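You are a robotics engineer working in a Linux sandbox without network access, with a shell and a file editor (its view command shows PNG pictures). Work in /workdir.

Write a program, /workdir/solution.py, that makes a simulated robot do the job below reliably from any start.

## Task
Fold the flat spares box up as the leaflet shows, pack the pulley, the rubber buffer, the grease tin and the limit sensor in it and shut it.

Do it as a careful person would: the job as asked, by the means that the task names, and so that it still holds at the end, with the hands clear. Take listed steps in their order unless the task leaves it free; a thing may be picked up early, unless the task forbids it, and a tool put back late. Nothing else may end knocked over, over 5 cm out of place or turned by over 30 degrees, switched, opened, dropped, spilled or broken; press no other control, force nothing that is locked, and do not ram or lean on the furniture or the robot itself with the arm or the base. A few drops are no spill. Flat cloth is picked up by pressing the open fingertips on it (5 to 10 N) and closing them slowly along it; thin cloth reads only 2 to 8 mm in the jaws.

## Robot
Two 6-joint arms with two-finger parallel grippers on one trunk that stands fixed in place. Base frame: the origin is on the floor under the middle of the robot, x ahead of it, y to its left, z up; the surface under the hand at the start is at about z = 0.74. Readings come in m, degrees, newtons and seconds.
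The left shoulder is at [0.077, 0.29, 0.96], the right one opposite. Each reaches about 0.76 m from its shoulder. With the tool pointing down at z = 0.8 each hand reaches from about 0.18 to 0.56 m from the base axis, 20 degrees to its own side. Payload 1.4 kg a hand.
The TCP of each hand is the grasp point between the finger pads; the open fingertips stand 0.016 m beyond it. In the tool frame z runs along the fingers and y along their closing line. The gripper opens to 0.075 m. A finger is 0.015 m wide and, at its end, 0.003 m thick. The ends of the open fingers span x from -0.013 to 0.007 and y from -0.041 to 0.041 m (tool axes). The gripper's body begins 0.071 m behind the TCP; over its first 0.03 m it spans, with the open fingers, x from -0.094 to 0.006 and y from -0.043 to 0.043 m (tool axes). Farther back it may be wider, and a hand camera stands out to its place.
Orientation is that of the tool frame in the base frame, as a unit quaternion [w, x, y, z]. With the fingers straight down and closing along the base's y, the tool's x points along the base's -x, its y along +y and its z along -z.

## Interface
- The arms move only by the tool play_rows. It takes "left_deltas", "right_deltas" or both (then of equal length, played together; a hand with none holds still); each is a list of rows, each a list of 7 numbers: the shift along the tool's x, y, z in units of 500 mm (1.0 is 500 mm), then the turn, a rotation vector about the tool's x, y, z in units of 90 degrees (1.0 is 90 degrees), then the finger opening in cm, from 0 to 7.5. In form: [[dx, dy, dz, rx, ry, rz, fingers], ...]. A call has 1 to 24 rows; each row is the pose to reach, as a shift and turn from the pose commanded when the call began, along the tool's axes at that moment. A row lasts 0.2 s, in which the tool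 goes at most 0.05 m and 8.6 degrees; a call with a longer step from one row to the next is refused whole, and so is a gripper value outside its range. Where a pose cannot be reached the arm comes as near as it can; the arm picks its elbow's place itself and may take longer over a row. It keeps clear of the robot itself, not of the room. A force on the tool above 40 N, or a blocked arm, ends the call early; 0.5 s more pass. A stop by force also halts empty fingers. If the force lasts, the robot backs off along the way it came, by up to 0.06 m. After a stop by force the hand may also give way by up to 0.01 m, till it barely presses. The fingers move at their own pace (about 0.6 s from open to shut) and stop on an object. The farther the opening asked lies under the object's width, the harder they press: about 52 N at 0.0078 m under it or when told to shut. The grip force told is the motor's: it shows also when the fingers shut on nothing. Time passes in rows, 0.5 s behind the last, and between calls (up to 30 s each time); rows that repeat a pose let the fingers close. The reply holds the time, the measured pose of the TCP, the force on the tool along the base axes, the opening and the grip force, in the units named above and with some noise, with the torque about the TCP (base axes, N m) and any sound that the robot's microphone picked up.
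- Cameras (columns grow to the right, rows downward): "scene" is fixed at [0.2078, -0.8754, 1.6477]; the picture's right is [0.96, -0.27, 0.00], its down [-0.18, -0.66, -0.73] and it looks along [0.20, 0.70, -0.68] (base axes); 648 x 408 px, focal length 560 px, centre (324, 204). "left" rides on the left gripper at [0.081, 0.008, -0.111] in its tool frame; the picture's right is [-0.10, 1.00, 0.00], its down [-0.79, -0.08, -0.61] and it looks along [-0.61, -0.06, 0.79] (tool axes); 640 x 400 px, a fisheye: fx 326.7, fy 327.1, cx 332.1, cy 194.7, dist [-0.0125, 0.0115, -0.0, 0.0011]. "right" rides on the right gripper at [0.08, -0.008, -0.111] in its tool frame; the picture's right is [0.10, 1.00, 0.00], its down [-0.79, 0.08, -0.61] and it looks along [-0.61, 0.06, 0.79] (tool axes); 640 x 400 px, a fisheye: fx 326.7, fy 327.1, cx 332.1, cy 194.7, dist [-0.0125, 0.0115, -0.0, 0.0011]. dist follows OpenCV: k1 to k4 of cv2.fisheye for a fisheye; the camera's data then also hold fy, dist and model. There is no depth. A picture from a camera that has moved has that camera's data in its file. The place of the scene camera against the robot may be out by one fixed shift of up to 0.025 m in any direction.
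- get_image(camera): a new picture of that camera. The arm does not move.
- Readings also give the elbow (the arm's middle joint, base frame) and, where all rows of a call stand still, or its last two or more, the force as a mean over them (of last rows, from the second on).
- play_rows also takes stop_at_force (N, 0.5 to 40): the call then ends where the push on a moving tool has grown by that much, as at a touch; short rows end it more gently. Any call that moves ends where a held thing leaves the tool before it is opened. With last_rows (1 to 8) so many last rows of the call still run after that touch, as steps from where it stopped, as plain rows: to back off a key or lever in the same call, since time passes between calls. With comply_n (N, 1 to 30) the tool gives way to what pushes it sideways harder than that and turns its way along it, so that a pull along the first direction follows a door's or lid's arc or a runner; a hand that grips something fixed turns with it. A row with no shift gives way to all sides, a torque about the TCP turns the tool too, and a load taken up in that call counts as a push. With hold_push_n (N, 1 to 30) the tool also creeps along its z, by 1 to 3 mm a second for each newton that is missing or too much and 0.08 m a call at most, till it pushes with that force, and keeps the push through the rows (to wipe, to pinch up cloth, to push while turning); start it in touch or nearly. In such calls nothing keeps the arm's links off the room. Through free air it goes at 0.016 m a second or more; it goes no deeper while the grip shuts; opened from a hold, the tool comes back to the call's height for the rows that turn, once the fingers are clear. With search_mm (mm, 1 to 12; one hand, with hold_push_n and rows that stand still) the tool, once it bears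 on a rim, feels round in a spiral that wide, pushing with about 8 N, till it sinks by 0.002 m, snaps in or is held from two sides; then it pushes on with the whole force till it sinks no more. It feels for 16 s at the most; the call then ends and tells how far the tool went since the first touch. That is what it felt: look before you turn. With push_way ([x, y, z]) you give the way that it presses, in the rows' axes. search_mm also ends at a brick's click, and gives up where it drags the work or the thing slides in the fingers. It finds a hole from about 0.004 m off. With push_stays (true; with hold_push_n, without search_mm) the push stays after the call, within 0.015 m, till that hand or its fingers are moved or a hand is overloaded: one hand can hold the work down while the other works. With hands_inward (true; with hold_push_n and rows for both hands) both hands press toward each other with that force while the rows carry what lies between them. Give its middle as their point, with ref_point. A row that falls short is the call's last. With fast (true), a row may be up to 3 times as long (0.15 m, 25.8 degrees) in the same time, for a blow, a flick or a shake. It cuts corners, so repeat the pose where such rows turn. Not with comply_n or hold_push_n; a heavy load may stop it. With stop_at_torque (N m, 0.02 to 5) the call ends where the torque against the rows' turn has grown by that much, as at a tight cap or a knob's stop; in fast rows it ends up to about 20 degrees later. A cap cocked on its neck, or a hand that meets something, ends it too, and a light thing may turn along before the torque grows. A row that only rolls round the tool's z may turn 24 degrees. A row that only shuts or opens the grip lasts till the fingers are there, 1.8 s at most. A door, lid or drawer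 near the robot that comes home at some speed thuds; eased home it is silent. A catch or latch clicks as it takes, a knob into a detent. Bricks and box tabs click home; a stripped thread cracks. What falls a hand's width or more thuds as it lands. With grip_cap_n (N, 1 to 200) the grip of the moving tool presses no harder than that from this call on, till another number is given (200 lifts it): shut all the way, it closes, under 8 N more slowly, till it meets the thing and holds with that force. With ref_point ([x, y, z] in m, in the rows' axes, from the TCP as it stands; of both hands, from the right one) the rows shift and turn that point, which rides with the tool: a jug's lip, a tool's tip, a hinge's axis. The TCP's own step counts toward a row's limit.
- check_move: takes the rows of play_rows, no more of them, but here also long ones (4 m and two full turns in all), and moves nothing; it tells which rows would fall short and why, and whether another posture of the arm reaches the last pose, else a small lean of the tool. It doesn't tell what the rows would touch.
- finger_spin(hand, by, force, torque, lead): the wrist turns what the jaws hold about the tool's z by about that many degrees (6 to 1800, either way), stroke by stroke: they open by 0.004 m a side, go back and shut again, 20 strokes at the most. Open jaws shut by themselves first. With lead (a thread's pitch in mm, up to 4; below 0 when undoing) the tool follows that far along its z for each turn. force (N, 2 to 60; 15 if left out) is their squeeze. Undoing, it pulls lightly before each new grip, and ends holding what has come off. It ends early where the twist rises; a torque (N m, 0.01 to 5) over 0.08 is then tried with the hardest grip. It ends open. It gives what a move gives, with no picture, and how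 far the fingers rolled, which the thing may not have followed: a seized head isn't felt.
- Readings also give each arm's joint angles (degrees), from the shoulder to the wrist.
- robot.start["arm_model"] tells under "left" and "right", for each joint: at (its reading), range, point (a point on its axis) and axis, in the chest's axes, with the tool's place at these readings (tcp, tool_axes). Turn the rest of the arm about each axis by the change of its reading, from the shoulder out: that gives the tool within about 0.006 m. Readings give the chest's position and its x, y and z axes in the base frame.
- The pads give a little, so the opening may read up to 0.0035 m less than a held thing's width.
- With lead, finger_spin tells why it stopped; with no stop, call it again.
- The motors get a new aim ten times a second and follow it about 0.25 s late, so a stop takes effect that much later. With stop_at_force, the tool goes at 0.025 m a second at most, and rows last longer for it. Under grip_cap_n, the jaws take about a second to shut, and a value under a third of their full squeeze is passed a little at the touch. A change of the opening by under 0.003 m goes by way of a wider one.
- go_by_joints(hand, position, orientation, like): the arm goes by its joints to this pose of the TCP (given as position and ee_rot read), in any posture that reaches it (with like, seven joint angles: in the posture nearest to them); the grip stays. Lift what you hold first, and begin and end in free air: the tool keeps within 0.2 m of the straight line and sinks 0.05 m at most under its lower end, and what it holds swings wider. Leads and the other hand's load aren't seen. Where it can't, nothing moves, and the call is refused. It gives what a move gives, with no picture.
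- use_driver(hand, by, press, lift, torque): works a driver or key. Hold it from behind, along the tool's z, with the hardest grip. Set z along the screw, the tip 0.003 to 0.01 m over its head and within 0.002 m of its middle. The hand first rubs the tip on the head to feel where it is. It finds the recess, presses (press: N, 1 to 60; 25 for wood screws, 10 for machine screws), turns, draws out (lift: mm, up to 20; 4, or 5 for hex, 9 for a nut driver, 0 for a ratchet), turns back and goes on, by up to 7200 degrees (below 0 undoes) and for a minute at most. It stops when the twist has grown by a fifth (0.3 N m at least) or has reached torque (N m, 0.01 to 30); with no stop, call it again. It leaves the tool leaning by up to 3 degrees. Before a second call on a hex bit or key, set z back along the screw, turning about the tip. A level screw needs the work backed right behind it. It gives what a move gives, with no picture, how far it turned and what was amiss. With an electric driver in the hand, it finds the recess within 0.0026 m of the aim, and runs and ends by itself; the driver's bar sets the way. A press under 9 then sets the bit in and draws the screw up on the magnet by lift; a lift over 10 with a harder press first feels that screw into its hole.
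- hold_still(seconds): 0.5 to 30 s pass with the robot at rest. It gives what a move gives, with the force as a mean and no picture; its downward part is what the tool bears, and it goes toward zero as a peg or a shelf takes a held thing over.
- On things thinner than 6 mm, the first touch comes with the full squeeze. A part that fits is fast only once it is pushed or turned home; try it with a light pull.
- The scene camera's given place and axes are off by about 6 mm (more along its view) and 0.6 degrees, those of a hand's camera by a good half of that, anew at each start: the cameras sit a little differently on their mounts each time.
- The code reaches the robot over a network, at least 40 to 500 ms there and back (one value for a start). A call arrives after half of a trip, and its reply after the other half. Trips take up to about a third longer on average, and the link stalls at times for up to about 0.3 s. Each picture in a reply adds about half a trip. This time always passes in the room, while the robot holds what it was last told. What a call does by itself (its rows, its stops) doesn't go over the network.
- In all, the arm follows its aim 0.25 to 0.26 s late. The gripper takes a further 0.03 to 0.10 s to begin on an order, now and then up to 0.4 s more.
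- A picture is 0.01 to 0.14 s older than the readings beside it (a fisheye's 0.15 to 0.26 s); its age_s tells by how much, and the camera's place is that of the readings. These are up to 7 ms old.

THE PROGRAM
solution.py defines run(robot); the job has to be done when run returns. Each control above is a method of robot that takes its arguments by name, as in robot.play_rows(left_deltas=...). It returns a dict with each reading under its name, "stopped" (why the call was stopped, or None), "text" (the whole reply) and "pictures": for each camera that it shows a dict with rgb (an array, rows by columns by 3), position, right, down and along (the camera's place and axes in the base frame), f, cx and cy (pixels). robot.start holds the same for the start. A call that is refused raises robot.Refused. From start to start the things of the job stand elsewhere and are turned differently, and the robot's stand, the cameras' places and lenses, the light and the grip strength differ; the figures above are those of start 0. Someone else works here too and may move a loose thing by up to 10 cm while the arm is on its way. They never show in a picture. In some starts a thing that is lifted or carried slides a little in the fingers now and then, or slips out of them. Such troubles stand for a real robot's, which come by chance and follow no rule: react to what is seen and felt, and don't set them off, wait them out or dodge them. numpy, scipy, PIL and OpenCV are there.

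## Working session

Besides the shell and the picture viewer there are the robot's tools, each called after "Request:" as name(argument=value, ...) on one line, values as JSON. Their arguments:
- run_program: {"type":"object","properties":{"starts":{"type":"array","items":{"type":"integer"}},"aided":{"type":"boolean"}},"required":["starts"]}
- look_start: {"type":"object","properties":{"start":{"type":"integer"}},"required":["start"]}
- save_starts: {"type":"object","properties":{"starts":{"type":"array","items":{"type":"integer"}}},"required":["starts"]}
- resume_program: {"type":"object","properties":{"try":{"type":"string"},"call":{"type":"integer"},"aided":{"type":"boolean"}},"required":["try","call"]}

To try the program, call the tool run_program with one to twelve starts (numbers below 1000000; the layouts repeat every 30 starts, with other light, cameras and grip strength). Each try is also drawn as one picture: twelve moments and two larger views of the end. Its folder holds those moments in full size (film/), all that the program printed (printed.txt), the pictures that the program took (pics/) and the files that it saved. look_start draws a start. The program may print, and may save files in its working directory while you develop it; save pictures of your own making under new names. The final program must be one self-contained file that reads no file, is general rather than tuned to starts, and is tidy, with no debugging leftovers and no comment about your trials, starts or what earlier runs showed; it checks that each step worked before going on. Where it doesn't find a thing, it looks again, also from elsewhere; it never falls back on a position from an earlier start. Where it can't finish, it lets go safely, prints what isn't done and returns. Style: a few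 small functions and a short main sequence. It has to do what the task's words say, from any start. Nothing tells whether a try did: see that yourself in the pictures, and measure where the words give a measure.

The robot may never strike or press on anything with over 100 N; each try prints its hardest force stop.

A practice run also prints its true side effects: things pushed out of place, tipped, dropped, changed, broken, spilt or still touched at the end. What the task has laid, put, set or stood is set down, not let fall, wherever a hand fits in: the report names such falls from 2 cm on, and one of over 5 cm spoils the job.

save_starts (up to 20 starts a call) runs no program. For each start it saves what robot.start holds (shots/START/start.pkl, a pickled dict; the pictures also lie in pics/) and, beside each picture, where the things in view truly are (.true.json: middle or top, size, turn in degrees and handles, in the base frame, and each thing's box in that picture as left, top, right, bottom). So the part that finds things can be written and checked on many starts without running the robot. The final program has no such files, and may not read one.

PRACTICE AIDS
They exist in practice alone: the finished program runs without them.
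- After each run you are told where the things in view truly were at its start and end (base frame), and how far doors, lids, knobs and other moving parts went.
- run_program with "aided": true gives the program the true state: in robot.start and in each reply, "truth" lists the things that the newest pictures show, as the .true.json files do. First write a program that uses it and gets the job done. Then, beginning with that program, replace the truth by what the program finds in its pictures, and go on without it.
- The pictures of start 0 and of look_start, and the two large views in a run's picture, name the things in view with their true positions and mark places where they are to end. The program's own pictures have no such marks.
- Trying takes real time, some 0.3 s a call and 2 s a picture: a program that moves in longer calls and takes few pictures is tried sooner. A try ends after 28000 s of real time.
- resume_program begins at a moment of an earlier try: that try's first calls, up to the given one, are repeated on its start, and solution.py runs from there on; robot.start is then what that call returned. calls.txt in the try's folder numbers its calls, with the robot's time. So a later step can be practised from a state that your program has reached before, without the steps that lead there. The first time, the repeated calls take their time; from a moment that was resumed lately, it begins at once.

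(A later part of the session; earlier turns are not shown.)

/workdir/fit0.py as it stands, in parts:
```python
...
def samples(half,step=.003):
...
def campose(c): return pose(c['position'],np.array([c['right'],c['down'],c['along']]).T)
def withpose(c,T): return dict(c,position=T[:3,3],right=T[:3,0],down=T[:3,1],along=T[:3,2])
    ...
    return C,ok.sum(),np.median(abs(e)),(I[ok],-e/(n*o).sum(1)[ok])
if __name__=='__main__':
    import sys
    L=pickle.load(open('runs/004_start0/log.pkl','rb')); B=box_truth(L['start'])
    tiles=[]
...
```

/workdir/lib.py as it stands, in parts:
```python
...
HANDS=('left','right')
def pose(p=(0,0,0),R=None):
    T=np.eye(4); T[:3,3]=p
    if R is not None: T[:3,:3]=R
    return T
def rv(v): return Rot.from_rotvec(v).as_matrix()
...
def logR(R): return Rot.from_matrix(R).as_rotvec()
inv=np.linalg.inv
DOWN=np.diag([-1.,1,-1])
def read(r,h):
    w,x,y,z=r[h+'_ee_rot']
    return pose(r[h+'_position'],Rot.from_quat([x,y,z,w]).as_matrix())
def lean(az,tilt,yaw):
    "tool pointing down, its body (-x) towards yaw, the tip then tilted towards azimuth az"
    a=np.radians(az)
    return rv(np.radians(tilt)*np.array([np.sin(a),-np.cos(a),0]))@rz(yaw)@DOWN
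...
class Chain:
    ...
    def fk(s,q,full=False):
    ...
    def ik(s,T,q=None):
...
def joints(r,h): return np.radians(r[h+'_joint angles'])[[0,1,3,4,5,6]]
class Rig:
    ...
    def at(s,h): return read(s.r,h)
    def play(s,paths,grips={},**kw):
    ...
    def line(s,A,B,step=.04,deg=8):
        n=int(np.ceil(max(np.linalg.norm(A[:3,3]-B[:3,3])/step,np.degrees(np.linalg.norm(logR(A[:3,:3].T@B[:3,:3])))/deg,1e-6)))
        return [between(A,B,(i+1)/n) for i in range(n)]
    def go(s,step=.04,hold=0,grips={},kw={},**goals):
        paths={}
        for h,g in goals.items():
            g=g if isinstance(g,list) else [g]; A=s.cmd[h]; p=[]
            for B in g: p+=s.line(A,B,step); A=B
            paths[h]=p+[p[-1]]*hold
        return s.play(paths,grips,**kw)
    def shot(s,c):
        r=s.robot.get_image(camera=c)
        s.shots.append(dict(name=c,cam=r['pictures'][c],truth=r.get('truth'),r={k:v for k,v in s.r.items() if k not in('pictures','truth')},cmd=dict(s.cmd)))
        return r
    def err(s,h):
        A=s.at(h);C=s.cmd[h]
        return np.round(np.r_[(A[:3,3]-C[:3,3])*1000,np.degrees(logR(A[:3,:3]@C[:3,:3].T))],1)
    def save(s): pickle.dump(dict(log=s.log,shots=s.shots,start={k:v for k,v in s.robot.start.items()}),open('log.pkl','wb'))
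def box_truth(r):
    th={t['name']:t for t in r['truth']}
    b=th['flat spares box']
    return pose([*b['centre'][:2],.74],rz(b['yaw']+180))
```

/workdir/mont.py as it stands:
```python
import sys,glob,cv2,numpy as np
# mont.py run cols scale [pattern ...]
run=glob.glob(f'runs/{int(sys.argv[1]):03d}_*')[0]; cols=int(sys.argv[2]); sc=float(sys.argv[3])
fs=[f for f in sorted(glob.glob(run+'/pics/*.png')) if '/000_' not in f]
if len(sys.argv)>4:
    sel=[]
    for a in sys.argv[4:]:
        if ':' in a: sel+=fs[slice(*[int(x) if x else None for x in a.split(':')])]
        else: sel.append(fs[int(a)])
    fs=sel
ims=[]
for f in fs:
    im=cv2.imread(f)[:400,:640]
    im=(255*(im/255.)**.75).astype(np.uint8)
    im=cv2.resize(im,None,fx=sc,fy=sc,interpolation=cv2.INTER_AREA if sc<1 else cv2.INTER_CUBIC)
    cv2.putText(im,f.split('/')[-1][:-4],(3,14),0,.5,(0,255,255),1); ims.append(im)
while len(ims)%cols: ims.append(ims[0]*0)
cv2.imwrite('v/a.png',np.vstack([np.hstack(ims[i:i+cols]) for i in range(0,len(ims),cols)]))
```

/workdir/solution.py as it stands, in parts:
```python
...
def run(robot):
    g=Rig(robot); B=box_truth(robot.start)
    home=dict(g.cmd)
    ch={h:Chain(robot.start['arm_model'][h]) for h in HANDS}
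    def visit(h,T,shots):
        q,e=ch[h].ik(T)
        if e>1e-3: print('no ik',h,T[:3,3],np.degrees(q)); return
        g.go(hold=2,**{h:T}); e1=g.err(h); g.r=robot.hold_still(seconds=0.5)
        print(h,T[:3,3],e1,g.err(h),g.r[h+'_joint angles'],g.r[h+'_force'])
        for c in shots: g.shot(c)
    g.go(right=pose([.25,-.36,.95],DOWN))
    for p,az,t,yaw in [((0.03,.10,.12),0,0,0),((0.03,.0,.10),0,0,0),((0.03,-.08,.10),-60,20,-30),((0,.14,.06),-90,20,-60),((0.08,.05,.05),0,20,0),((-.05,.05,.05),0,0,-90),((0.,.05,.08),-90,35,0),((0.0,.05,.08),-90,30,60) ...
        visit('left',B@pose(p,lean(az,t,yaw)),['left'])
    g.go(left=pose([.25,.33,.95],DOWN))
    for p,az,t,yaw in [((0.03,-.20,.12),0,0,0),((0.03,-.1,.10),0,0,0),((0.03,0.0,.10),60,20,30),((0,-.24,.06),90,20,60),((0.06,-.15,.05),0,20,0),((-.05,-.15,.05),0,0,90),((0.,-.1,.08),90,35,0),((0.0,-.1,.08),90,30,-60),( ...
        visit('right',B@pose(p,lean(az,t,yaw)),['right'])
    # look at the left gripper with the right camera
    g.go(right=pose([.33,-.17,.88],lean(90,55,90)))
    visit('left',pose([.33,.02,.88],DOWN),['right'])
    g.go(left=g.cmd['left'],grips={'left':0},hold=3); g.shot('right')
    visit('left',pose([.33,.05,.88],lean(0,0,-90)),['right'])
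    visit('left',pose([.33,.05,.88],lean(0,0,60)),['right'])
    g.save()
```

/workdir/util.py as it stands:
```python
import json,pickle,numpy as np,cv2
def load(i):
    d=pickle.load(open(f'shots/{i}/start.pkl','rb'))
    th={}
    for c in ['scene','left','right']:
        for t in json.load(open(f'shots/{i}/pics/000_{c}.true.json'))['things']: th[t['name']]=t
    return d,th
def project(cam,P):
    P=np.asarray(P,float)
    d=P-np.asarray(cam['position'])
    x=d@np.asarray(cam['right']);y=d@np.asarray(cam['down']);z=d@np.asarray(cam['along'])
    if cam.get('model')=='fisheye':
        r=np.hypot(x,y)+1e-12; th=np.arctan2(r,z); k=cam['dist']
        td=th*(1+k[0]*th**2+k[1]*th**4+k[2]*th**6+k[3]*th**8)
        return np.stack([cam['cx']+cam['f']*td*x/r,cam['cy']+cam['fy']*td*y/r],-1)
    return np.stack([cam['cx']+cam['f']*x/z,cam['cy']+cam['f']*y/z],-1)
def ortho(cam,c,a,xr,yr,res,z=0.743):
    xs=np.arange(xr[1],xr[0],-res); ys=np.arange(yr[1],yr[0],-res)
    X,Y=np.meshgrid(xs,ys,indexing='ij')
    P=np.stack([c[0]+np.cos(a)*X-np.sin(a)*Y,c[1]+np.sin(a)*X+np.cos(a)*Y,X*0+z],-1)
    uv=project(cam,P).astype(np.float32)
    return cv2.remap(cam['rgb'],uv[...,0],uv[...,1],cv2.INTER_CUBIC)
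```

View /workdir/v/a.png

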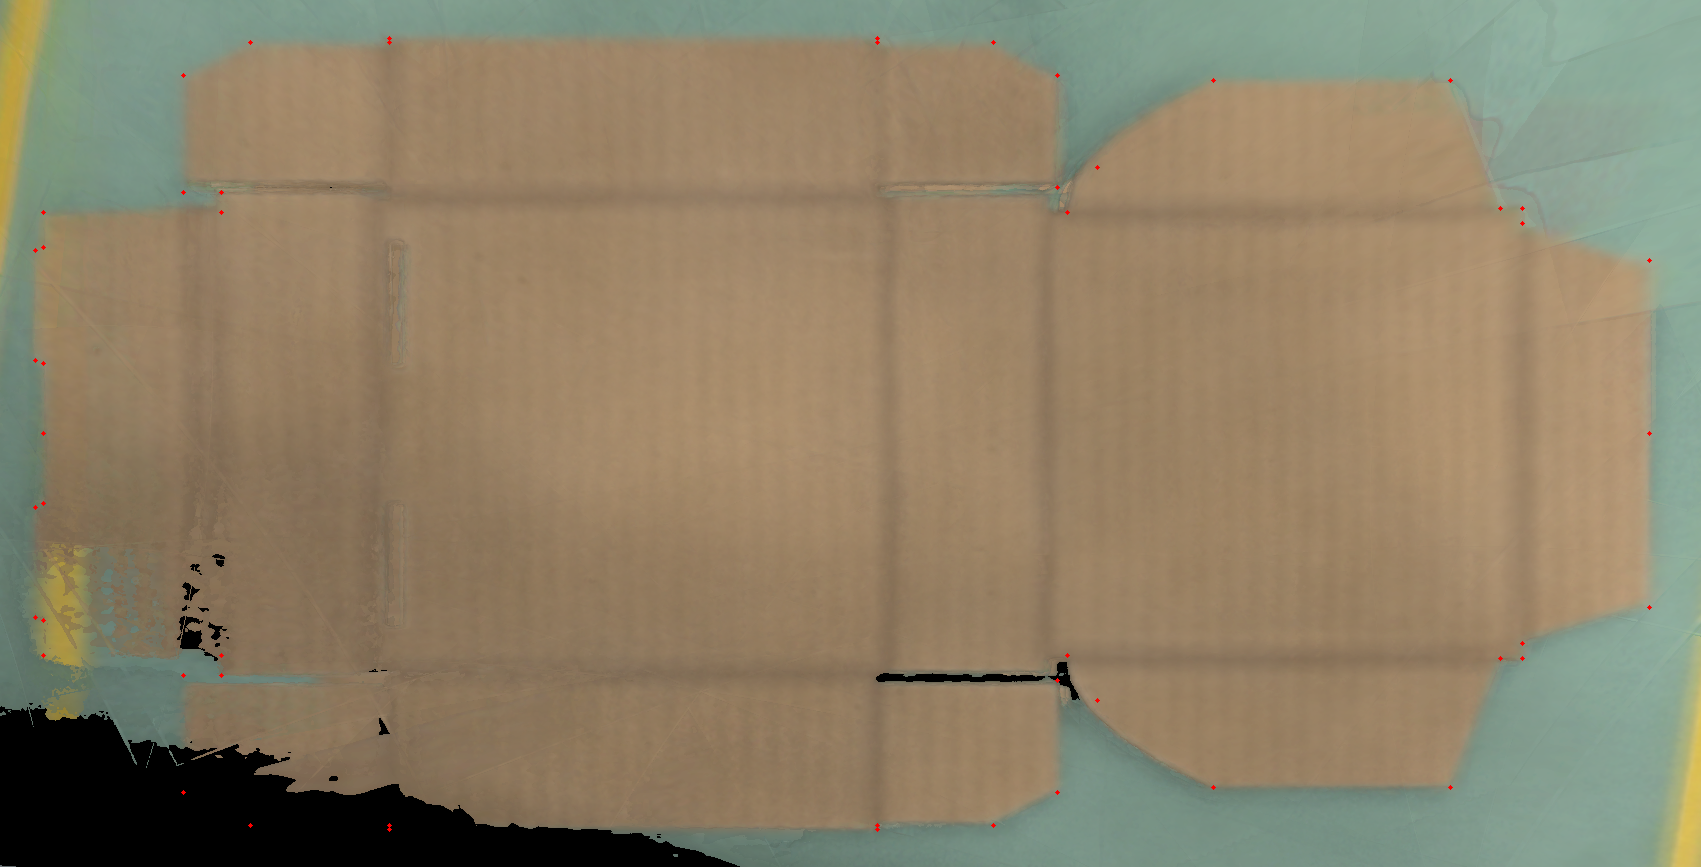

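```bash
cd /workdir; cat > fit1.py <<'E'
from fit0 import *
import sys
half=np.array([(0,.1770),(.021,.1770),(.022,.1795),(.055,.1795),(.056,.1770),(.0665,.1770),(.0675,.1236),(.0745,.1236),(.0745,.134),(.1065,.134),(.117,.115),(.117,.0732),(.1187,.0732),(.1187,-.0732),(.117,-.0732),(.117,-.108),(.1065,-.1275),(.074,-.1275),(.0665,-.128),(.0745,-.131),(.0865,-.1425),(.098,-.158),(.106,-.174),(.106,-.245),(.0675,-.260),(.0675,-.2666),(.063,-.2666),(.052,-.3046),(0,-.3046)])
def match(cam,C,half,reach):
    f=gaussian_filter(cam['rgb'].astype(float),(.7,.7,0)); chroma=(f[...,0]-f[...,1])/(f[...,0]+f[...,1]+10)
    P,N,I=samples(half)
    face=((C[:2,3]-P)*N).sum(1)>0
    X=np.c_[P,np.where(face,0.,.0025)]
    c=withpose(cam,C); u=project(c,X); tg=project(c,X+np.c_[N[:,1],-N[:,0],0*N[:,0]]*1e-3)-u; o=project(c,X+np.c_[N,0*N[:,0]]*1e-3)-u
    n=np.c_[-tg[:,1],tg[:,0]]; n/=np.linalg.norm(n,axis=1)[:,None]; n*=np.sign((n*o).sum(1))[:,None]
    s=np.arange(-reach-3,reach+3.01,.5); pts=u[:,None]+n[:,None]*s[None,:,None]
    pr=map_coordinates(chroma,[pts[...,1],pts[...,0]],order=1,cval=np.nan)
    g=pr[:,:-4]-pr[:,4:]; g=np.nan_to_num(g)
    ins=np.roll(pr,5,1)[:,2:-2]; out=np.roll(pr,-5,1)[:,2:-2]
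    g[~((ins>.05)&(out<-.04))]=0; g[:,:4]=0; g[:,-4:]=0
    k=g.argmax(1); ok=g.max(1)>.04
    r=np.arange(len(k)); k=np.clip(k,1,g.shape[1]-2); a,b,cc=g[r,k-1],g[r,k],g[r,k+1]
    d=s[2:-2][k]+.5*np.clip(.5*(a-cc)/(a-2*b+cc-1e-9),-1,1)
    return X[ok],(u+n*d[:,None])[ok],n[ok],N[ok],I[ok],face[ok]
def gravity(ch,q):
    "rough gravity torques at the joints"
    T,J,P=ch.fk(q,True); A=J[3:].T
    ms=[(1,(P[1]+P[2])/2,1.47),(2,(P[2]+P[3])/2,.98),(3,P[3]*.5+P[4]*.5,.47),(4,P[5],.4),(5,T[:3,3]+T[:3,:3]@[-.04,0,-.09],.7)]
    tau=np.zeros(6)
    for j,p,m in ms:
        for i in range(j+1): tau[i]+=A[i]@np.cross(p-P[i],[0,0,-9.81*m])
    return tau
if __name__=='__main__':
    L=pickle.load(open('runs/004_start0/log.pkl','rb')); B0=box_truth(L['start'])
    ch={h:Chain(L['start']['arm_model'][h]) for h in HANDS}
    shots=L['shots'][:18]
    for sh in shots:
        h=sh['name']; sh['q']=joints(sh['r'],h); F,sh['J'],_=ch[h].fk(sh['q'],True); sh['tau']=gravity(ch[h],sh['q'])
        R=read(sh['r'],h); sh['M']=inv(R)@campose(sh['cam'])
        print(h,np.round((F[:3,3]-R[:3,3])*1000,1),np.round(np.degrees(logR(F[:3,:3]@R[:3,:3].T)),2),sh['M'][:3,3],np.round(sh['tau'],2))
    nE=2*len(half)
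    for use_tau in (0,1):
        sig=np.r_[np.tile(np.r_[[.03]*6,[.003]*3,[.006]*3,[.01*use_tau+1e-9]*6],2),.002,.002,.001,.01,[.001]*len(half),.0005]
        def model(x,sh):
            v=x*sig; k=HANDS.index(sh['name'])*18; a=v[k:k+18]; h=sh['name']
            T=ch[h].fk(sh['q']+a[:6]+a[12:]*sh['tau'])@inv(ch[h].fk(sh['q']))@read(sh['r'],h)
            B=B0@pose(v[36:39],rv([0,0,v[39]]))
            return inv(B)@T@sh['M']@pose(a[6:9],rv(a[9:12]))
        x=np.zeros(len(sig))
        for reach in (30,15,6,3,3):
            ms=[match(sh['cam'],model(x,sh),half,reach) for sh in shots]
            def res(x,split=False):
                out=[]; v=x*sig
                for sh,(X,t,n,N,I,face) in zip(shots,ms):
                    I2=np.where(I<len(half),I,2*len(half)-2-I)
                    Y=X.copy(); Y[:,:2]+=N*v[40+I2][:,None]; Y[:,2]+=v[-1]*~face
                    out.append(((project(withpose(sh['cam'],model(x,sh)),Y)-t)*n).sum(1))
                return out if split else np.r_[np.concatenate(out)/2,x]
            x=least_squares(res,x,loss='soft_l1',f_scale=max(reach/10,.5),max_nfev=8).x
        v=x*sig
        for k in (0,18): print('dq',np.degrees(v[k:k+6]),'mount',v[k+6:k+9]*1000,np.degrees(v[k+9:k+12]),'c',np.degrees(v[k+12:k+18]))
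        print('box',v[36:40],'edges',np.round(v[40:]*1000,1))
        print('rms',np.round([np.median(abs(e)) for e in res(x,True)],2))
E
time python3 fit1.py 2>&1 | grep -v Warn
```

```text
left [ 0.1 -0.1  0.1] [ 0.02 -0.08  0.02] [ 0.0806  0.0085 -0.1117] [ 0.    7.67  4.7   0.07  0.02 -0.  ]
left [-0.2  0.2 -0.3] [ 0.09  0.02 -0.09] [ 0.0802  0.0087 -0.1117] [ 0.    9.86  4.82  0.09  0.02 -0.  ]
left [ 0.3 -0.4  0.4] [ 0.03 -0.11 -0.06] [ 0.0805  0.0081 -0.112 ] [ 0.   10.23  5.31  0.61  0.02 -0.  ]
left [-0.3  0.1 -0.1] [ 0.04 -0.05  0.09] [ 0.0809  0.0077 -0.1121] [ 0.    5.61  3.96  0.38  0.17 -0.  ]
left [ 0.1 -0.1 -0.1] [-0.01  0.04 -0.02] [ 0.0799  0.0085 -0.1118] [ 0.    8.7   4.49  0.49 -0.13 -0.  ]
left [-0.2  0.7 -0.3] [0.13 0.14 0.  ] [ 0.0813  0.0078 -0.112 ] [ 0.    7.97  3.96  0.07 -0.01  0.  ]
left [-0.1 -0.2  0.2] [ 0.04 -0.07 -0.08] [ 0.0806  0.0077 -0.1122] [ 0.    6.43  4.    0.62  0.3  -0.02]
left [-0.3 -0.   0.1] [ 0.03  0.07 -0.02] [ 0.0806  0.0079 -0.1124] [ 0.    5.8   3.65  0.57  0.29 -0.01]
left [-0.1  0.1 -0.3] [-0.02  0.05  0.07] [ 0.0808  0.0085 -0.1118] [ 0.    7.93  3.34 -0.25  0.21 -0.  ]
right [-0.2 -0.3 -0. ] [-0.07 -0.01  0.03] [ 0.0806 -0.0073 -0.1114] [ 0.    8.56  4.77  0.06  0.01 -0.  ]
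right [-0.2  0.2 -0.2] [-0.05 -0.01  0.03] [ 0.0807 -0.0071 -0.1115] [ 0.    9.68  4.79  0.07  0.01 -0.  ]
right [-0.1 -0.1 -0.1] [ 0.08  0.08 -0.07] [ 0.0803 -0.0075 -0.1114] [ 0.    9.73  5.19  0.56  0.08 -0.  ]
right [ 0.2  0.3 -0.2] [-0.1  -0.01  0.12] [ 0.0796 -0.0077 -0.1113] [ 0.    7.07  4.02  0.12  0.2  -0.  ]
right [-0.5  0.1 -0.1] [0.07 0.01 0.05] [ 0.0806 -0.0075 -0.1117] [ 0.    8.31  4.47  0.58 -0.07  0.  ]
right [ 0.1 -0.4 -0.1] [-0.    0.05 -0.01] [ 0.0802 -0.0078 -0.1116] [ 0.    6.79  3.72  0.08 -0.02  0.  ]
right [-0.5 -0.  -0.3] [-0.13  0.1   0.01] [ 0.0806 -0.0068 -0.1111] [ 0.    8.01  4.12  0.31  0.36 -0.02]
right [-0.3  0.4 -0.4] [ 0.04  0.08 -0.05] [ 0.0811 -0.0074 -0.111 ] [ 0.    7.44  3.79  0.25  0.35 -0.01]
right [-0.2  0.  -0.2] [-0.03  0.05 -0.04] [ 0.0806 -0.0071 -0.1116] [ 0.    7.71  3.12 -0.43  0.11 -0.  ]
dq [-0.8952  0.727   0.0747  1.0592  0.8609 -2.5596] mount [  2.0465   2.3593 -10.1866] [-0.0542 -0.126  -0.1674] c [ 0. -0. -0. -0.  0.  0.]
dq [ 0.426   0.0856  0.769  -2.193  -1.5073  0.6204] mount [ -2.5287   4.9273 -11.4743] [-0.2359 -0.3983 -0.0424] c [-0.  0. -0. -0. -0. -0.]
box [-0.0026  0.0069  0.0034  0.0213] edges [ 1.   0.   1.4 -0.   0.   1.  -0.  -0.   0.7  0.9  1.1 -0.   1.   0.   0.7  1.4  1.9  0.   0.   0.3  0.7  0.1  0.5  2.3 -0.   0.   0.2  3.5  0.  -1.8]
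rms [0.58 0.35 1.05 0.77 1.61 0.83 0.77 0.43 0.52 0.53 0.4  1.04 0.35 0.99 0.41 0.65 0.67 0.58]
dq [-1.0202 -1.9602  1.4775  0.827   0.4444 -2.3493] mount [ 0.4106  0.5257 -4.4941] [0.2086 0.1473 0.1074] c [-0.      0.1299 -0.0236  0.8748  1.6574  0.0248]
dq [ 0.8192 -1.8064  1.232  -2.0647 -1.4646  0.7749] mount [-2.1001  2.2985 -5.8724] [-0.2237 -0.4396 -0.0526] c [-0.      0.08    0.0533  0.7388  0.8903  0.1381]
box [-0.0051  0.0078  0.0035  0.0256] edges [ 0.1  0.   0.5  0.  -0.   0.7 -0.  -0.   0.6  0.2  0.2 -0.   0.2  0.  -0.2  0.1  1.3  0.  -0.   1.   1.   0.2 -0.1  0.5 -0.  -0.  -0.5  1.2  0.  -2.1]
rms [0.64 0.46 0.38 0.49 0.62 0.49 0.33 0.38 0.52 0.29 0.43 0.54 0.36 0.57 0.45 0.27 0.45 0.33]
real	0m22.398s
user	0m27.182s
sys	0m0.373s
```

```bash
cd /workdir; sed -i 's/,2),.002,.002,.001,.01,/,2),.0005,.0005,.0001,.003,/' fit1.py; cat >> fit1.py <<'E'
    np.save('cal0.npy',v)
E
python3 fit1.py 2>&1 | tail -4
cat > exp.py <<'E'
from lib import *
from fit1 import gravity
SHORT={'left side':'Lside','right side':'Rside','left front ear':'LFear','right front ear':'RFear','left back ear':'LBear','right back ear':'RBear','front wall':'front','wall top':'top','inner wall':'inner','back wall':'back','lid':'lid','left lid wing':'Lwing','right lid wing':'Rwing','lid flap':'flap'}
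def angles(r):
    th={t['name']:t for t in r['truth']}
    s=' '.join(f"{v}={th['flat spares box '+k]['now']:.0f}" for k,v in SHORT.items() if 'flat spares box '+k in th and abs(th['flat spares box '+k]['now'])>.5)
    b=th.get('flat spares box')
    return s+(f" box {b['centre']} {b['yaw']} t{b['tilt']}" if b else '')
class Exp(Rig):
    def __init__(s,robot):
        super().__init__(robot)
        st=pickle.load(open('/workdir/shots/0/start.pkl','rb'))
        s.ch={h:Chain(st['arm_model'][h]) for h in HANDS}
        v=np.load('/workdir/cal0.npy'); s.cal={'left':v[:18],'right':v[18:36]}
        s.B=box_truth(robot.start)
    def aim(s,h,p,R):
        "fingertip at p (box frame) -> pose to command"
        T=s.B@pose(p,R)@pose([0,0,-.016]); c=s.ch[h]; a=s.cal[h]
        q,e=c.ik(T,joints(s.r,h))
        if e>1e-3: print('no ik',h,p,np.degrees(q),e)
        return c.fk(q-a[:6]-a[12:]*gravity(c,q))
    def tip(s,h):
        c=s.ch[h]; a=s.cal[h]; q=joints(s.r,h)
        T=inv(s.B)@c.fk(q+a[:6]+a[12:]*gravity(c,q))@inv(c.fk(q))@s.at(h)@pose([0,0,.016])
        return np.round(T[:3,3]*1000,1)
    def say(s,tag,h):
        print(tag,s.tip(h),s.err(h)[:3],s.r[h+'_force'],angles(s.r),s.r.get('sound',''))
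E
cat > solution.py <<'E'
import sys; sys.path.insert(0,'/workdir')
from exp import *
def run(robot):
    g=Exp(robot)
    RR=lean(90,30,0); RL=lean(-90,15,0)
    g.go(grips={'left':0,'right':0},right=g.aim('right',(0,-.05,.02),RR),left=g.aim('left',(.135,.03,.04),RL),hold=2)
    g.shot('left')
    for z in (.008,.004,0,-.004,-.008,-.012,-.016):
        g.go(right=g.aim('right',(0,-.05,z),RR),hold=2); g.say(z,'right')
    for z in (.008,.005,.002,0,-.002,-.004):
        g.go(left=g.aim('left',(.135,.03,z),RL),hold=2); g.say(z,'left')
    for x in (.128,.124,.120,.116,.112):
        g.go(left=g.aim('left',(x,.03,-.001),RL),hold=1); g.say(x,'left')
    g.shot('left')
    for a in (10,20,35,50,70):
        t=np.radians(a)
        g.go(left=g.aim('left',(.0715+.041*np.cos(t),.03,.047*np.sin(t)-.001-a/70*.008),RL),hold=1); g.say(a,'left')
    g.shot('left')
    for x,z in ((.079,.035),(.10,.035),(.06,.035),(.10,.035),(.06,.035),(.045,.025),(.06,.035),(.10,.035)):
        g.go(left=g.aim('left',(x,.03,z),RL),hold=1); g.say((x,z),'left')
    g.shot('left')
    for i in range(3):
        g.r=robot.hold_still(seconds=5); g.say('wait','left')
    g.shot('scene')
    g.save()
E
```

```text
dq [-0.9945 -1.2055  1.2129  0.4392  0.4465 -2.353 ] mount [ 0.6652 -0.2827 -3.5535] [0.1918 0.1113 0.0818] c [0.     0.0897 0.0394 0.8933 1.9111 0.0301]
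dq [ 0.7643 -0.9727  1.0506 -2.5695 -1.4949  0.7399] mount [-2.1135  1.8438 -5.3913] [-0.2245 -0.4548 -0.0516] c [-0.      0.0327  0.126   0.6961  1.0531  0.1411]
box [-0.0051  0.0071  0.      0.0252] edges [ 0.2 -0.   0.7 -0.  -0.   0.8 -0.   0.   0.8  0.3  0.2  0.   0.2  0.  -0.2 -0.1  0.9  0.   0.   1.3  1.2  0.4 -0.1  0.1 -0.   0.  -0.6  0.7  0.  -2.1]
rms [0.66 0.57 0.34 0.55 0.61 0.41 0.36 0.36 0.56 0.37 0.41 0.51 0.41 0.52 0.46 0.27 0.46 0.32]
```

Request:
run_program(starts=[0], aided=true)

```text
start 0: the program ran to its end; ended at 60 s after 40 calls; force stops 0; side effects: spares box is still touched; picture: runs/005_start0/film.png
truly, at the start (base frame, m): flat spares box middle [0.3, 0.023, 0.741], turned -171.0 degrees; pulley middle [0.557, 0.098, 0.749], turned -125.0 degrees; flat spares box inside top [0.3, 0.021, 0.743], turned -171.0 degrees; rubber buffer middle [0.478, -0.052, 0.749], turned 93.0 degrees; grease tin middle [0.465, 0.067, 0.749], turned 170.0 degrees; limit sensor middle [0.547, 0.019, 0.748], turned -104.0 degrees; flat spares box lid middle [0.331, -0.17, 0.741], turned to 0.0 degrees (shut 90.0, open 0.0); flat spares box back wall middle [0.316, -0.076, 0.741], turned to -0.0 degrees (shut 90.0, open 0.0); flat spares box right lid wing middle [0.248, -0.187, 0.741], turned to 0.0 degrees (shut 90.0, open 0.0); flat spares box front wall middle [0.283, 0.122, 0.741], turned to -0.0 degrees (shut 90.0, open 0.0); flat spares box wall top middle [0.279, 0.148, 0.741], turned to -0.0 degrees (shut 90.0, open 0.0); flat spares box inner wall middle [0.275, 0.175, 0.741], turned to 0.0 degrees (shut 90.0, open 0.0); flat spares box right back ear middle [0.222, -0.091, 0.741], turned to 0.0 degrees (shut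 90.0, open 0.0); flat spares box left front ear middle [0.377, 0.139, 0.741], turned to -0.0 degrees (shut 90.0, open 0.0); flat spares box left lid wing middle [0.416, -0.159, 0.741], turned to 0.0 degrees (shut 90.0, open 0.0); flat spares box left back ear middle [0.41, -0.06, 0.741], turned to 0.0 degrees (shut 90.0, open 0.0)
truly, at the end (base frame, m): flat spares box middle [0.295, 0.038, 0.741], turned -170.0 degrees; pulley middle [0.557, 0.098, 0.749], turned -125.0 degrees; flat spares box inside top [0.295, 0.036, 0.743], turned -170.0 degrees; rubber buffer middle [0.478, -0.052, 0.749], turned 93.0 degrees; grease tin middle [0.472, 0.066, 0.749], turned 169.0 degrees; limit sensor middle [0.547, 0.019, 0.748], turned -104.0 degrees; flat spares box back wall middle [0.312, -0.061, 0.742], turned to 0.4 degrees (shut 90.0, open 0.0); flat spares box left side middle [0.389, 0.054, 0.742], turned to 1.3 degrees (shut 90.0, open 0.0); flat spares box left back ear middle [0.405, -0.044, 0.742], turned to 0.1 degrees (shut 90.0, open 0.0); flat spares box right back ear middle [0.218, -0.077, 0.742], turned to 0.1 degrees (shut 90.0, open 0.0); flat spares box left front ear middle [0.371, 0.155, 0.742], turned to -0.0 degrees (shut 90.0, open 0.0); flat spares box right side middle [0.201, 0.022, 0.742], turned to 0.1 degrees (shut 90.0, open 0.0); flat spares box lid middle [0.328, -0.155, 0.742], turned to -0.4 degrees (shut 90.0, open 0.0); flat spares box front wall middle [0.278, 0.137, 0.742], turned to 0.5 degrees (shut 90.0, open 0.0); flat spares box left lid wing middle [0.412, -0.143, 0.742], turned to -0.0 degrees (shut 90.0, open 0.0); flat spares box right lid wing middle [0.245, -0.172, 0.742], turned to 0.0 degrees (shut 90.0, open 0.0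)
truly, parts that move: flat spares box lid turns from 90 (shut) to 0 (open) degrees: 0 at the start, -0.5 to 0 on the way, -0.4 at the end; flat spares box back wall turns from 90 (shut) to 0 (open) degrees: -0 at the start, -0 to 0.4 on the way, 0.4 at the end; flat spares box right lid wing turns from 90 (shut) to 0 (open) degrees: 0 at the start, 0 to 0 on the way, 0 at the end; flat spares box front wall turns from 90 (shut) to 0 (open) degrees: -0 at the start, -0 to 0.5 on the way, 0.5 at the end; flat spares box wall top turns from 90 (shut) to 0 (open) degrees: -0 at the start, -0 to -0 on the way, -0 at the end; flat spares box inner wall turns from 90 (shut) to 0 (open) degrees: 0 at the start, 0 to 0 on the way, 0 at the end; flat spares box right back ear turns from 90 (shut) to 0 (open) degrees: 0 at the start, 0 to 0.1 on the way, 0.1 at the end; flat spares box left front ear turns from 90 (shut) to 0 (open) degrees: -0 at the start, -0 to -0 on the way, -0 at the end
41] -170.0 t0 
0 [132.2  30.4   5.4] [-2.6 -0.1  5.5] [-0.5, 1.6, 8.6]  box [0.296, 0.035, 0.741] -170.0 t0 
-0.002 [131.8  29.7   4.8] [-2.9 -0.7  6.9] [-5.4, 3.1, 10.1]  box [0.296, 0.035, 0.741] -170.0 t0 
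-0.004 [131.   29.3   4.8] [-3.6 -1.2  8.9] [-2.3, 3.0, 13.1]  box [0.296, 0.035, 0.741] -170.0 t0 
0.128 [124.5  30.6   0.4] [-3.2  0.1  1.5] [5.5, -2.4, -0.3]  box [0.295, 0.035, 0.741] -170.0 t0 
0.124 [122.5  30.9  -1.1] [-1.3  0.6 -0.1] [3.3, 0.7, 0.3]  box [0.295, 0.036, 0.741] -170.0 t0 
0.12 [121.9  31.   -0.9] [1.9 1.2 0.2] [8.4, -0.5, 0.3]  box [0.295, 0.036, 0.741] -170.0 t0 
0.116 [121.2  30.7  -1. ] [5.1 1.2 0.3] [7.0, 0.5, 0.3]  box [0.295, 0.036, 0.741] -170.0 t0 
0.112 [119.6  30.4  -1. ] [7.5 1.2 0.2] [7.9, 0.7, 1.8]  box [0.295, 0.036, 0.741] -170.0 t0 
10 [117.   30.2   2.7] [ 5.   0.6 -3.1] [4.6, -1.5, -5.3] Lside=3 box [0.295, 0.036, 0.741] -170.0 t0 
20 [112.5  30.8   9.8] [ 2.5  0.9 -2.8] [5.5, -2.1, -4.0] Lside=1 box [0.295, 0.036, 0.741] -170.0 t0 
35 [106.8  30.9  19.8] [ 1.6  0.9 -2.1] [7.2, -2.2, -3.2] Lside=1 box [0.295, 0.036, 0.741] -170.0 t0 
50 [99.9 31.2 26.9] [ 2.   1.3 -2.3] [6.3, -2.2, -3.5] Lside=1 box [0.295, 0.036, 0.741] -170.0 t0 
70 [84.2 31.8 32.8] [-1.3  1.3 -2.3] [7.8, -2.7, -3.2] Lside=1 box [0.295, 0.036, 0.741] -170.0 t0 
(0.079, 0.035) [77.4 32.6 32.8] [-1.7  2.  -2.2] [5.8, -1.8, -2.7] Lside=1 box [0.295, 0.037, 0.741] -170.0 t0 
(0.1, 0.035) [101.6  28.7  35.1] [ 1.8 -1.3  0.3] [-7.1, 2.5, 1.2] Lside=1 box [0.295, 0.037, 0.741] -170.0 t0 
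(0.06, 0.035) [57.8 32.6 32.9] [-2.2  2.1 -2.1] [6.8, -2.8, -2.1] Lside=1 box [0.295, 0.037, 0.741] -170.0 t0 
(0.1, 0.035) [100.7  29.4  35.3] [ 0.9 -0.7  0.5] [-7.7, 3.0, 1.1] Lside=1 box [0.295, 0.037, 0.741] -170.0 t0 
(0.06, 0.035) [55.9 31.8 33.2] [-4.   1.  -1.8] [6.6, -3.2, -2.5] Lside=1 box [0.295, 0.037, 0.741] -170.0 t0 
(0.045, 0.025) [40.7 31.7 23. ] [-4.2  0.9 -2. ] [5.4, -3.2, -2.9] Lside=1 box [0.295, 0.037, 0.741] -170.0 t0 
(0.06, 0.035) [59.8 27.3 35.5] [ 0.3 -2.8  0.7] [-5.9, 1.9, 1.7] Lside=1 box [0.295, 0.037, 0.741] -170.0 t0 
(0.1, 0.035) [101.3  29.6  36. ] [ 1.4 -0.4  1.2] [-6.9, 3.0, 1.0] Lside=1 box [0.295, 0.037, 0.741] -170.0 t0 
wait [101.   29.7  35.9] [ 1.1 -0.4  1. ] [-5.4, 2.4, 2.2] Lside=1 box [0.295, 0.037, 0.741] -170.0 t0 
wait [101.1  29.7  35.8] [ 1.2 -0.4  0.9] [-3.7, 1.3, 1.9] Lside=1 box [0.295, 0.038, 0.741] -170.0 t0 
wait [101.   29.6  35.7] [ 1.2 -0.5  0.8] [-3.0, 1.4, 0.0] Lside=1 box [0.295, 0.038, 0.741] -170.0 t0
```

```bash
cd /workdir; cat runs/005*/printed.txt; python3 mont.py 5 3 0.8
```

```text
0.008 [  0.8 -51.6   8.6] [ 0.9 -1.4  0.7] [-2.1, -1.5, 2.9]  box [0.3, 0.023, 0.741] -171.0 t0 
0.004 [  0.1 -51.6   4. ] [ 0.2 -1.6  0.1] [-3.1, -2.4, 2.3]  box [0.3, 0.023, 0.741] -171.0 t0 
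0 [ -0.5 -50.1   3.1] [-0.5 -0.2  3.2] [-0.2, -0.4, 7.3]  box [0.299, 0.024, 0.741] -171.0 t0 
-0.004 [ -0.9 -48.2   2.6] [-1.   1.4  6.4] [-2.4, -6.1, 12.4]  box [0.298, 0.026, 0.741] -170.0 t0 
-0.008 [ -1.5 -45.9   1.8] [-1.8  3.6  9.5] [0.4, -6.7, 16.9]  box [0.297, 0.029, 0.741] -170.0 t0 
-0.012 [ -1.8 -43.9   1.1] [-2.2  5.4 12.7] [0.1, -7.5, 20.5]  box [0.297, 0.031, 0.741] -170.0 t0 
-0.016 [ -2.7 -40.8   0.9] [-3.4  8.1 16.2] [2.0, -8.2, 24.7]  box [0.296, 0.034, 0.741] -170.0 t0 
0.008 [135.9  32.    9.4] [0.8 1.9 1.5] [-1.7, 0.6, 3.1]  box [0.296, 0.034, 0.741] -170.0 t0 
0.005 [134.9  31.7   8. ] [-0.1  1.5  3.1] [-0.3, 0.0, 5.3]  box [0.296, 0.034, 0.741] -170.0 t0 
0.002 [132.9  30.5   6.2] [-2.   0.1  4.3] [-2.6, 2.1, 7.7]  box [0.296, 0.035, 0.741] -170.0 t0 
0 [132.2  30.4   5.4] [-2.6 -0.1  5.5] [-0.5, 1.6, 8.6]  box [0.296, 0.035, 0.741] -170.0 t0 
-0.002 [131.8  29.7   4.8] [-2.9 -0.7  6.9] [-5.4, 3.1, 10.1]  box [0.296, 0.035, 0.741] -170.0 t0 
-0.004 [131.   29.3   4.8] [-3.6 -1.2  8.9] [-2.3, 3.0, 13.1]  box [0.296, 0.035, 0.741] -170.0 t0 
0.128 [124.5  30.6   0.4] [-3.2  0.1  1.5] [5.5, -2.4, -0.3]  box [0.295, 0.035, 0.741] -170.0 t0 
0.124 [122.5  30.9  -1.1] [-1.3  0.6 -0.1] [3.3, 0.7, 0.3]  box [0.295, 0.036, 0.741] -170.0 t0 
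0.12 [121.9  31.   -0.9] [1.9 1.2 0.2] [8.4, -0.5, 0.3]  box [0.295, 0.036, 0.741] -170.0 t0 
0.116 [121.2  30.7  -1. ] [5.1 1.2 0.3] [7.0, 0.5, 0.3]  box [0.295, 0.036, 0.741] -170.0 t0 
0.112 [119.6  30.4  -1. ] [7.5 1.2 0.2] [7.9, 0.7, 1.8]  box [0.295, 0.036, 0.741] -170.0 t0 
10 [117.   30.2   2.7] [ 5.   0.6 -3.1] [4.6, -1.5, -5.3] Lside=3 box [0.295, 0.036, 0.741] -170.0 t0 
20 [112.5  30.8   9.8] [ 2.5  0.9 -2.8] [5.5, -2.1, -4.0] Lside=1 box [0.295, 0.036, 0.741] -170.0 t0 
35 [106.8  30.9  19.8] [ 1.6  0.9 -2.1] [7.2, -2.2, -3.2] Lside=1 box [0.295, 0.036, 0.741] -170.0 t0 
50 [99.9 31.2 26.9] [ 2.   1.3 -2.3] [6.3, -2.2, -3.5] Lside=1 box [0.295, 0.036, 0.741] -170.0 t0 
70 [84.2 31.8 32.8] [-1.3  1.3 -2.3] [7.8, -2.7, -3.2] Lside=1 box [0.295, 0.036, 0.741] -170.0 t0 
(0.079, 0.035) [77.4 32.6 32.8] [-1.7  2.  -2.2] [5.8, -1.8, -2.7] Lside=1 box [0.295, 0.037, 0.741] -170.0 t0 
(0.1, 0.035) [101.6  28.7  35.1] [ 1.8 -1.3  0.3] [-7.1, 2.5, 1.2] Lside=1 box [0.295, 0.037, 0.741] -170.0 t0 
(0.06, 0.035) [57.8 32.6 32.9] [-2.2  2.1 -2.1] [6.8, -2.8, -2.1] Lside=1 box [0.295, 0.037, 0.741] -170.0 t0 
(0.1, 0.035) [100.7  29.4  35.3] [ 0.9 -0.7  0.5] [-7.7, 3.0, 1.1] Lside=1 box [0.295, 0.037, 0.741] -170.0 t0 
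(0.06, 0.035) [55.9 31.8 33.2] [-4.   1.  -1.8] [6.6, -3.2, -2.5] Lside=1 box [0.295, 0.037, 0.741] -170.0 t0 
(0.045, 0.025) [40.7 31.7 23. ] [-4.2  0.9 -2. ] [5.4, -3.2, -2.9] Lside=1 box [0.295, 0.037, 0.741] -170.0 t0 
(0.06, 0.035) [59.8 27.3 35.5] [ 0.3 -2.8  0.7] [-5.9, 1.9, 1.7] Lside=1 box [0.295, 0.037, 0.741] -170.0 t0 
(0.1, 0.035) [101.3  29.6  36. ] [ 1.4 -0.4  1.2] [-6.9, 3.0, 1.0] Lside=1 box [0.295, 0.037, 0.741] -170.0 t0 
wait [101.   29.7  35.9] [ 1.1 -0.4  1. ] [-5.4, 2.4, 2.2] Lside=1 box [0.295, 0.037, 0.741] -170.0 t0 
wait [101.1  29.7  35.8] [ 1.2 -0.4  0.9] [-3.7, 1.3, 1.9] Lside=1 box [0.295, 0.038, 0.741] -170.0 t0 
wait [101.   29.6  35.7] [ 1.2 -0.5  0.8] [-3.0, 1.4, 0.0] Lside=1 box [0.295, 0.038, 0.741] -170.0 t0 
```

View /workdir/v/a.png

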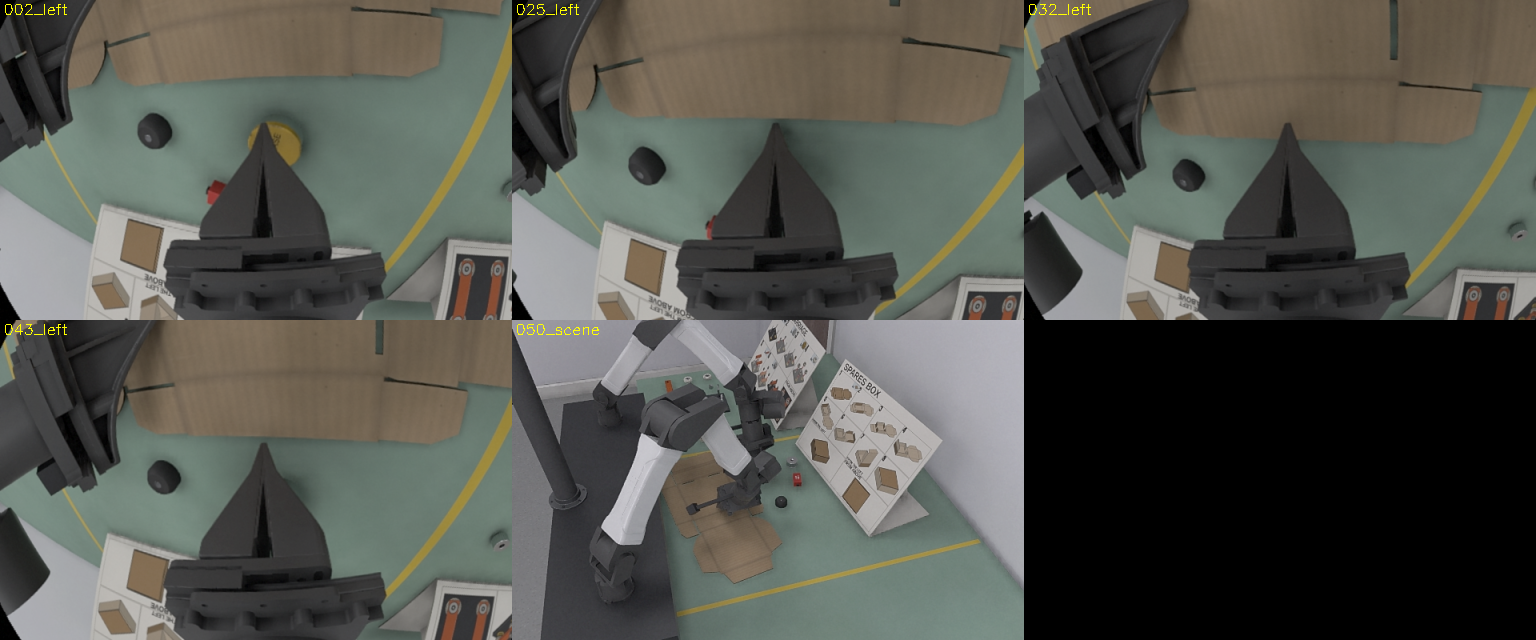

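```bash
cd /workdir; cat > stiff.py <<'E'
from lib import *
L=pickle.load(open('runs/005_start0/log.pkl','rb'))
ch={h:Chain(L['start']['arm_model'][h]) for h in HANDS}
for h,rows in (('right',range(0,9)),('left',range(7,32))):
  for i in rows:
    cmd,r=L['log'][i]
    q=joints(r,h); F,J,_=ch[h].fk(q,True); A=read(r,h)
    e=np.r_[cmd[h][:3,3]-A[:3,3],logR(cmd[h][:3,:3]@A[:3,:3].T)]
    dq=np.linalg.solve(J,e)
    tau=-J.T@np.r_[r.get(h+'_mean force',r[h+'_force']),r[h+'_ft_torque']]
    print(h[0],i,np.round(np.degrees(dq),2),np.round(tau,2))
E
python3 stiff.py
```

```text
r 0 [ 0.09  0.44  0.01 -0.55 -0.66 -0.64] [ 0.15  0.7   0.25 -0.16  0.1  -0.14]
r 1 [ 0.09  0.26 -0.02 -0.31 -0.63 -0.64] [ 0.07  0.7  -0.   -0.32  0.13 -0.11]
r 2 [ 0.06  0.2  -0.13 -0.24 -0.61 -0.66] [-0.05  0.39 -0.69 -0.7   0.2  -0.14]
r 3 [ 0.06  0.55 -0.11 -0.52  0.05 -0.61] [ 0.42  2.23  0.75 -0.26  0.42 -0.11]
r 4 [ 0.28  0.69  0.06 -0.87  1.28 -0.61] [ 0.91  3.33  0.37 -0.84  0.67 -0.13]
r 5 [ 0.4   0.92 -0.07 -0.68  2.51 -0.67] [ 1.61  5.12  1.63 -0.53  0.85 -0.14]
r 6 [ 0.39  1.22 -0.05 -0.79  3.25 -0.8 ] [ 2.08  6.09  2.15 -0.43  1.04 -0.15]
r 7 [ 0.44  1.33 -0.02 -0.77  4.67 -0.95] [ 2.79  7.64  2.87 -0.33  1.26 -0.17]
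r 8 [ 0.46  1.24  0.04 -0.75  4.81 -1.08] [ 2.74  7.21  2.74 -0.29  1.17 -0.17]
l 7 [ 0.04  0.54 -0.43 -0.29 -0.54  0.58] [-0.31 -0.19 -1.24 -1.03  0.02  0.16]
l 8 [ 0.06  0.13  0.3  -0.56 -0.44  0.58] [-0.26  0.74  0.04 -0.34  0.17  0.02]
l 9 [-0.01  0.37  0.25 -0.84 -0.4   0.51] [-0.05  1.59  0.66 -0.17  0.19  0.  ]
l 10 [-0.08  0.48  0.21 -1.12  0.13  0.42] [-0.06  2.61  0.62 -0.63  0.31  0.07]
l 11 [-0.05  0.69  0.06 -1.16  0.38  0.43] [ 0.07  3.44  1.45 -0.29  0.37 -0.04]
l 12 [ 0.03  0.69  0.3  -1.55  0.86  0.49] [-0.14  3.22 -0.16 -1.59  0.53  0.08]
l 13 [-0.04  0.95  0.28 -1.85  0.91  0.3 ] [ 0.28  4.44  1.25 -0.9   0.5   0.02]
l 14 [ 0.03 -0.09  0.41 -1.23  0.67  0.55] [ 0.41  1.06  2.17  1.38 -0.07 -0.11]
l 15 [ 0.1  -0.13  0.17 -0.44  0.39  0.57] [ 0.96  0.59  1.01  0.56 -0.26  0.05]
l 16 [ 0.2   0.01  0.06  0.2  -0.    0.63] [ 1.71  1.6   2.93  1.73 -0.5  -0.01]
l 17 [ 0.16  0.02  0.22  0.62 -0.61  0.7 ] [ 1.76  1.29  2.33  1.37 -0.57  0.04]
l 18 [ 0.25 -0.02  0.29  1.04 -0.74  0.76] [ 2.03  2.06  2.96  1.57 -0.57  0.04]
l 19 [ 0.   -0.31 -0.04  1.4  -0.87  0.56] [ 0.54 -1.12  0.77  1.14 -0.44  0.01]
l 20 [-0.   -0.42  0.21  0.51 -0.56  0.6 ] [ 0.55 -0.39  1.46  1.43 -0.48 -0.01]
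l 21 [-0.05 -0.15 -0.11  0.59 -0.59  0.44] [ 0.91  0.18  2.19  1.81 -0.57 -0.  ]
l 22 [ 0.03 -0.26  0.04  0.46 -0.54  0.53] [ 0.74 -0.13  1.8   1.6  -0.5  -0.03]
l 23 [-0.06 -0.31  0.03 -0.2  -0.25  0.5 ] [ 0.92  0.11  2.33  1.84 -0.51 -0.04]
l 24 [-0.01 -0.25 -0.02 -0.35 -0.29  0.46] [ 0.78 -0.07  1.62  1.31 -0.45 -0.03]
l 25 [-0.14  0.3  -0.41  0.92 -0.4  -0.66] [-0.78 -0.71 -2.43 -1.68  0.29  0.06]
l 26 [ 0.05 -0.24 -0.11 -0.31  0.04  0.72] [ 0.78  0.39  2.29  1.6  -0.35 -0.1 ]
l 27 [-0.16  0.51 -0.7   0.96 -0.51 -0.77] [-0.77 -0.87 -2.73 -1.85  0.22  0.11]
l 28 [-0.23 -0.02 -0.4  -0.18 -0.02  0.45] [ 0.61  0.28  2.24  1.62 -0.29 -0.1 ]
l 29 [-0.14 -0.12 -0.42 -0.08  0.3   0.5 ] [ 0.43  0.05  1.85  1.36 -0.24 -0.14]
l 30 [-0.25  0.33 -0.5   1.    0.09 -0.7 ] [-0.8  -0.28 -1.86 -1.28  0.41  0.01]
l 31 [-0.09  0.53 -0.55  0.77 -0.49 -0.7 ] [-0.55 -0.74 -2.44 -1.64  0.15  0.1 ]
```

```bash
cd /workdir; cat > solution.py <<'E'
import sys; sys.path.insert(0,'/workdir')
from lib import *
def run(robot):
    g=Rig(robot); B=box_truth(robot.start)
    ch={h:Chain(robot.start['arm_model'][h]) for h in HANDS}
    rng=np.random.default_rng(1)
    for h,sg in (('left',1),('right',-1)):
        o=HANDS[sg>0]
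        g.go(**{o:pose([.27,-sg*.36,.97],DOWN)})
        n=0
        while n<18:
            cy=.06 if sg>0 else -.14
            T=B@pose((rng.uniform(-.04,.09),cy+rng.uniform(-.09,.09),rng.uniform(.07,.17)),lean(rng.uniform(0,360),rng.uniform(0,40),sg*rng.uniform(-130,50)))
            q,e=ch[h].ik(T)
            _,_,P=ch[h].fk(q,True)
            cam=(T@[.095,0,-.115,1])[:3]; back=(T@[-.1,0,-.08,1])[:3]
            if e>1e-3 or cam[0]<.2 or back[0]<.2 or back[0]>.55 or P[3][0]<.2 or (np.minimum(q-ch[h].rng[:,0],ch[h].rng[:,1]-q)<.1).any() or q[2]<.7: continue
            q0=joints(g.r,h); m=int(max(abs(q-q0).max()/np.radians(5),4))
            path=[]; A=g.cmd[h]
            for i in range(m):
                X=ch[h].fk(q0+(q-q0)*(i+1)/m); path+=g.line(A,X); A=X
            g.play({h:path+[A]*2},{h:0 if n%6==5 else 7.5}); g.shot(h); n+=1
        g.go(**{h:pose([.3,sg*.2,.97],DOWN)},grips={h:7.5})
    g.save()
E
```

```text
(no output)
```

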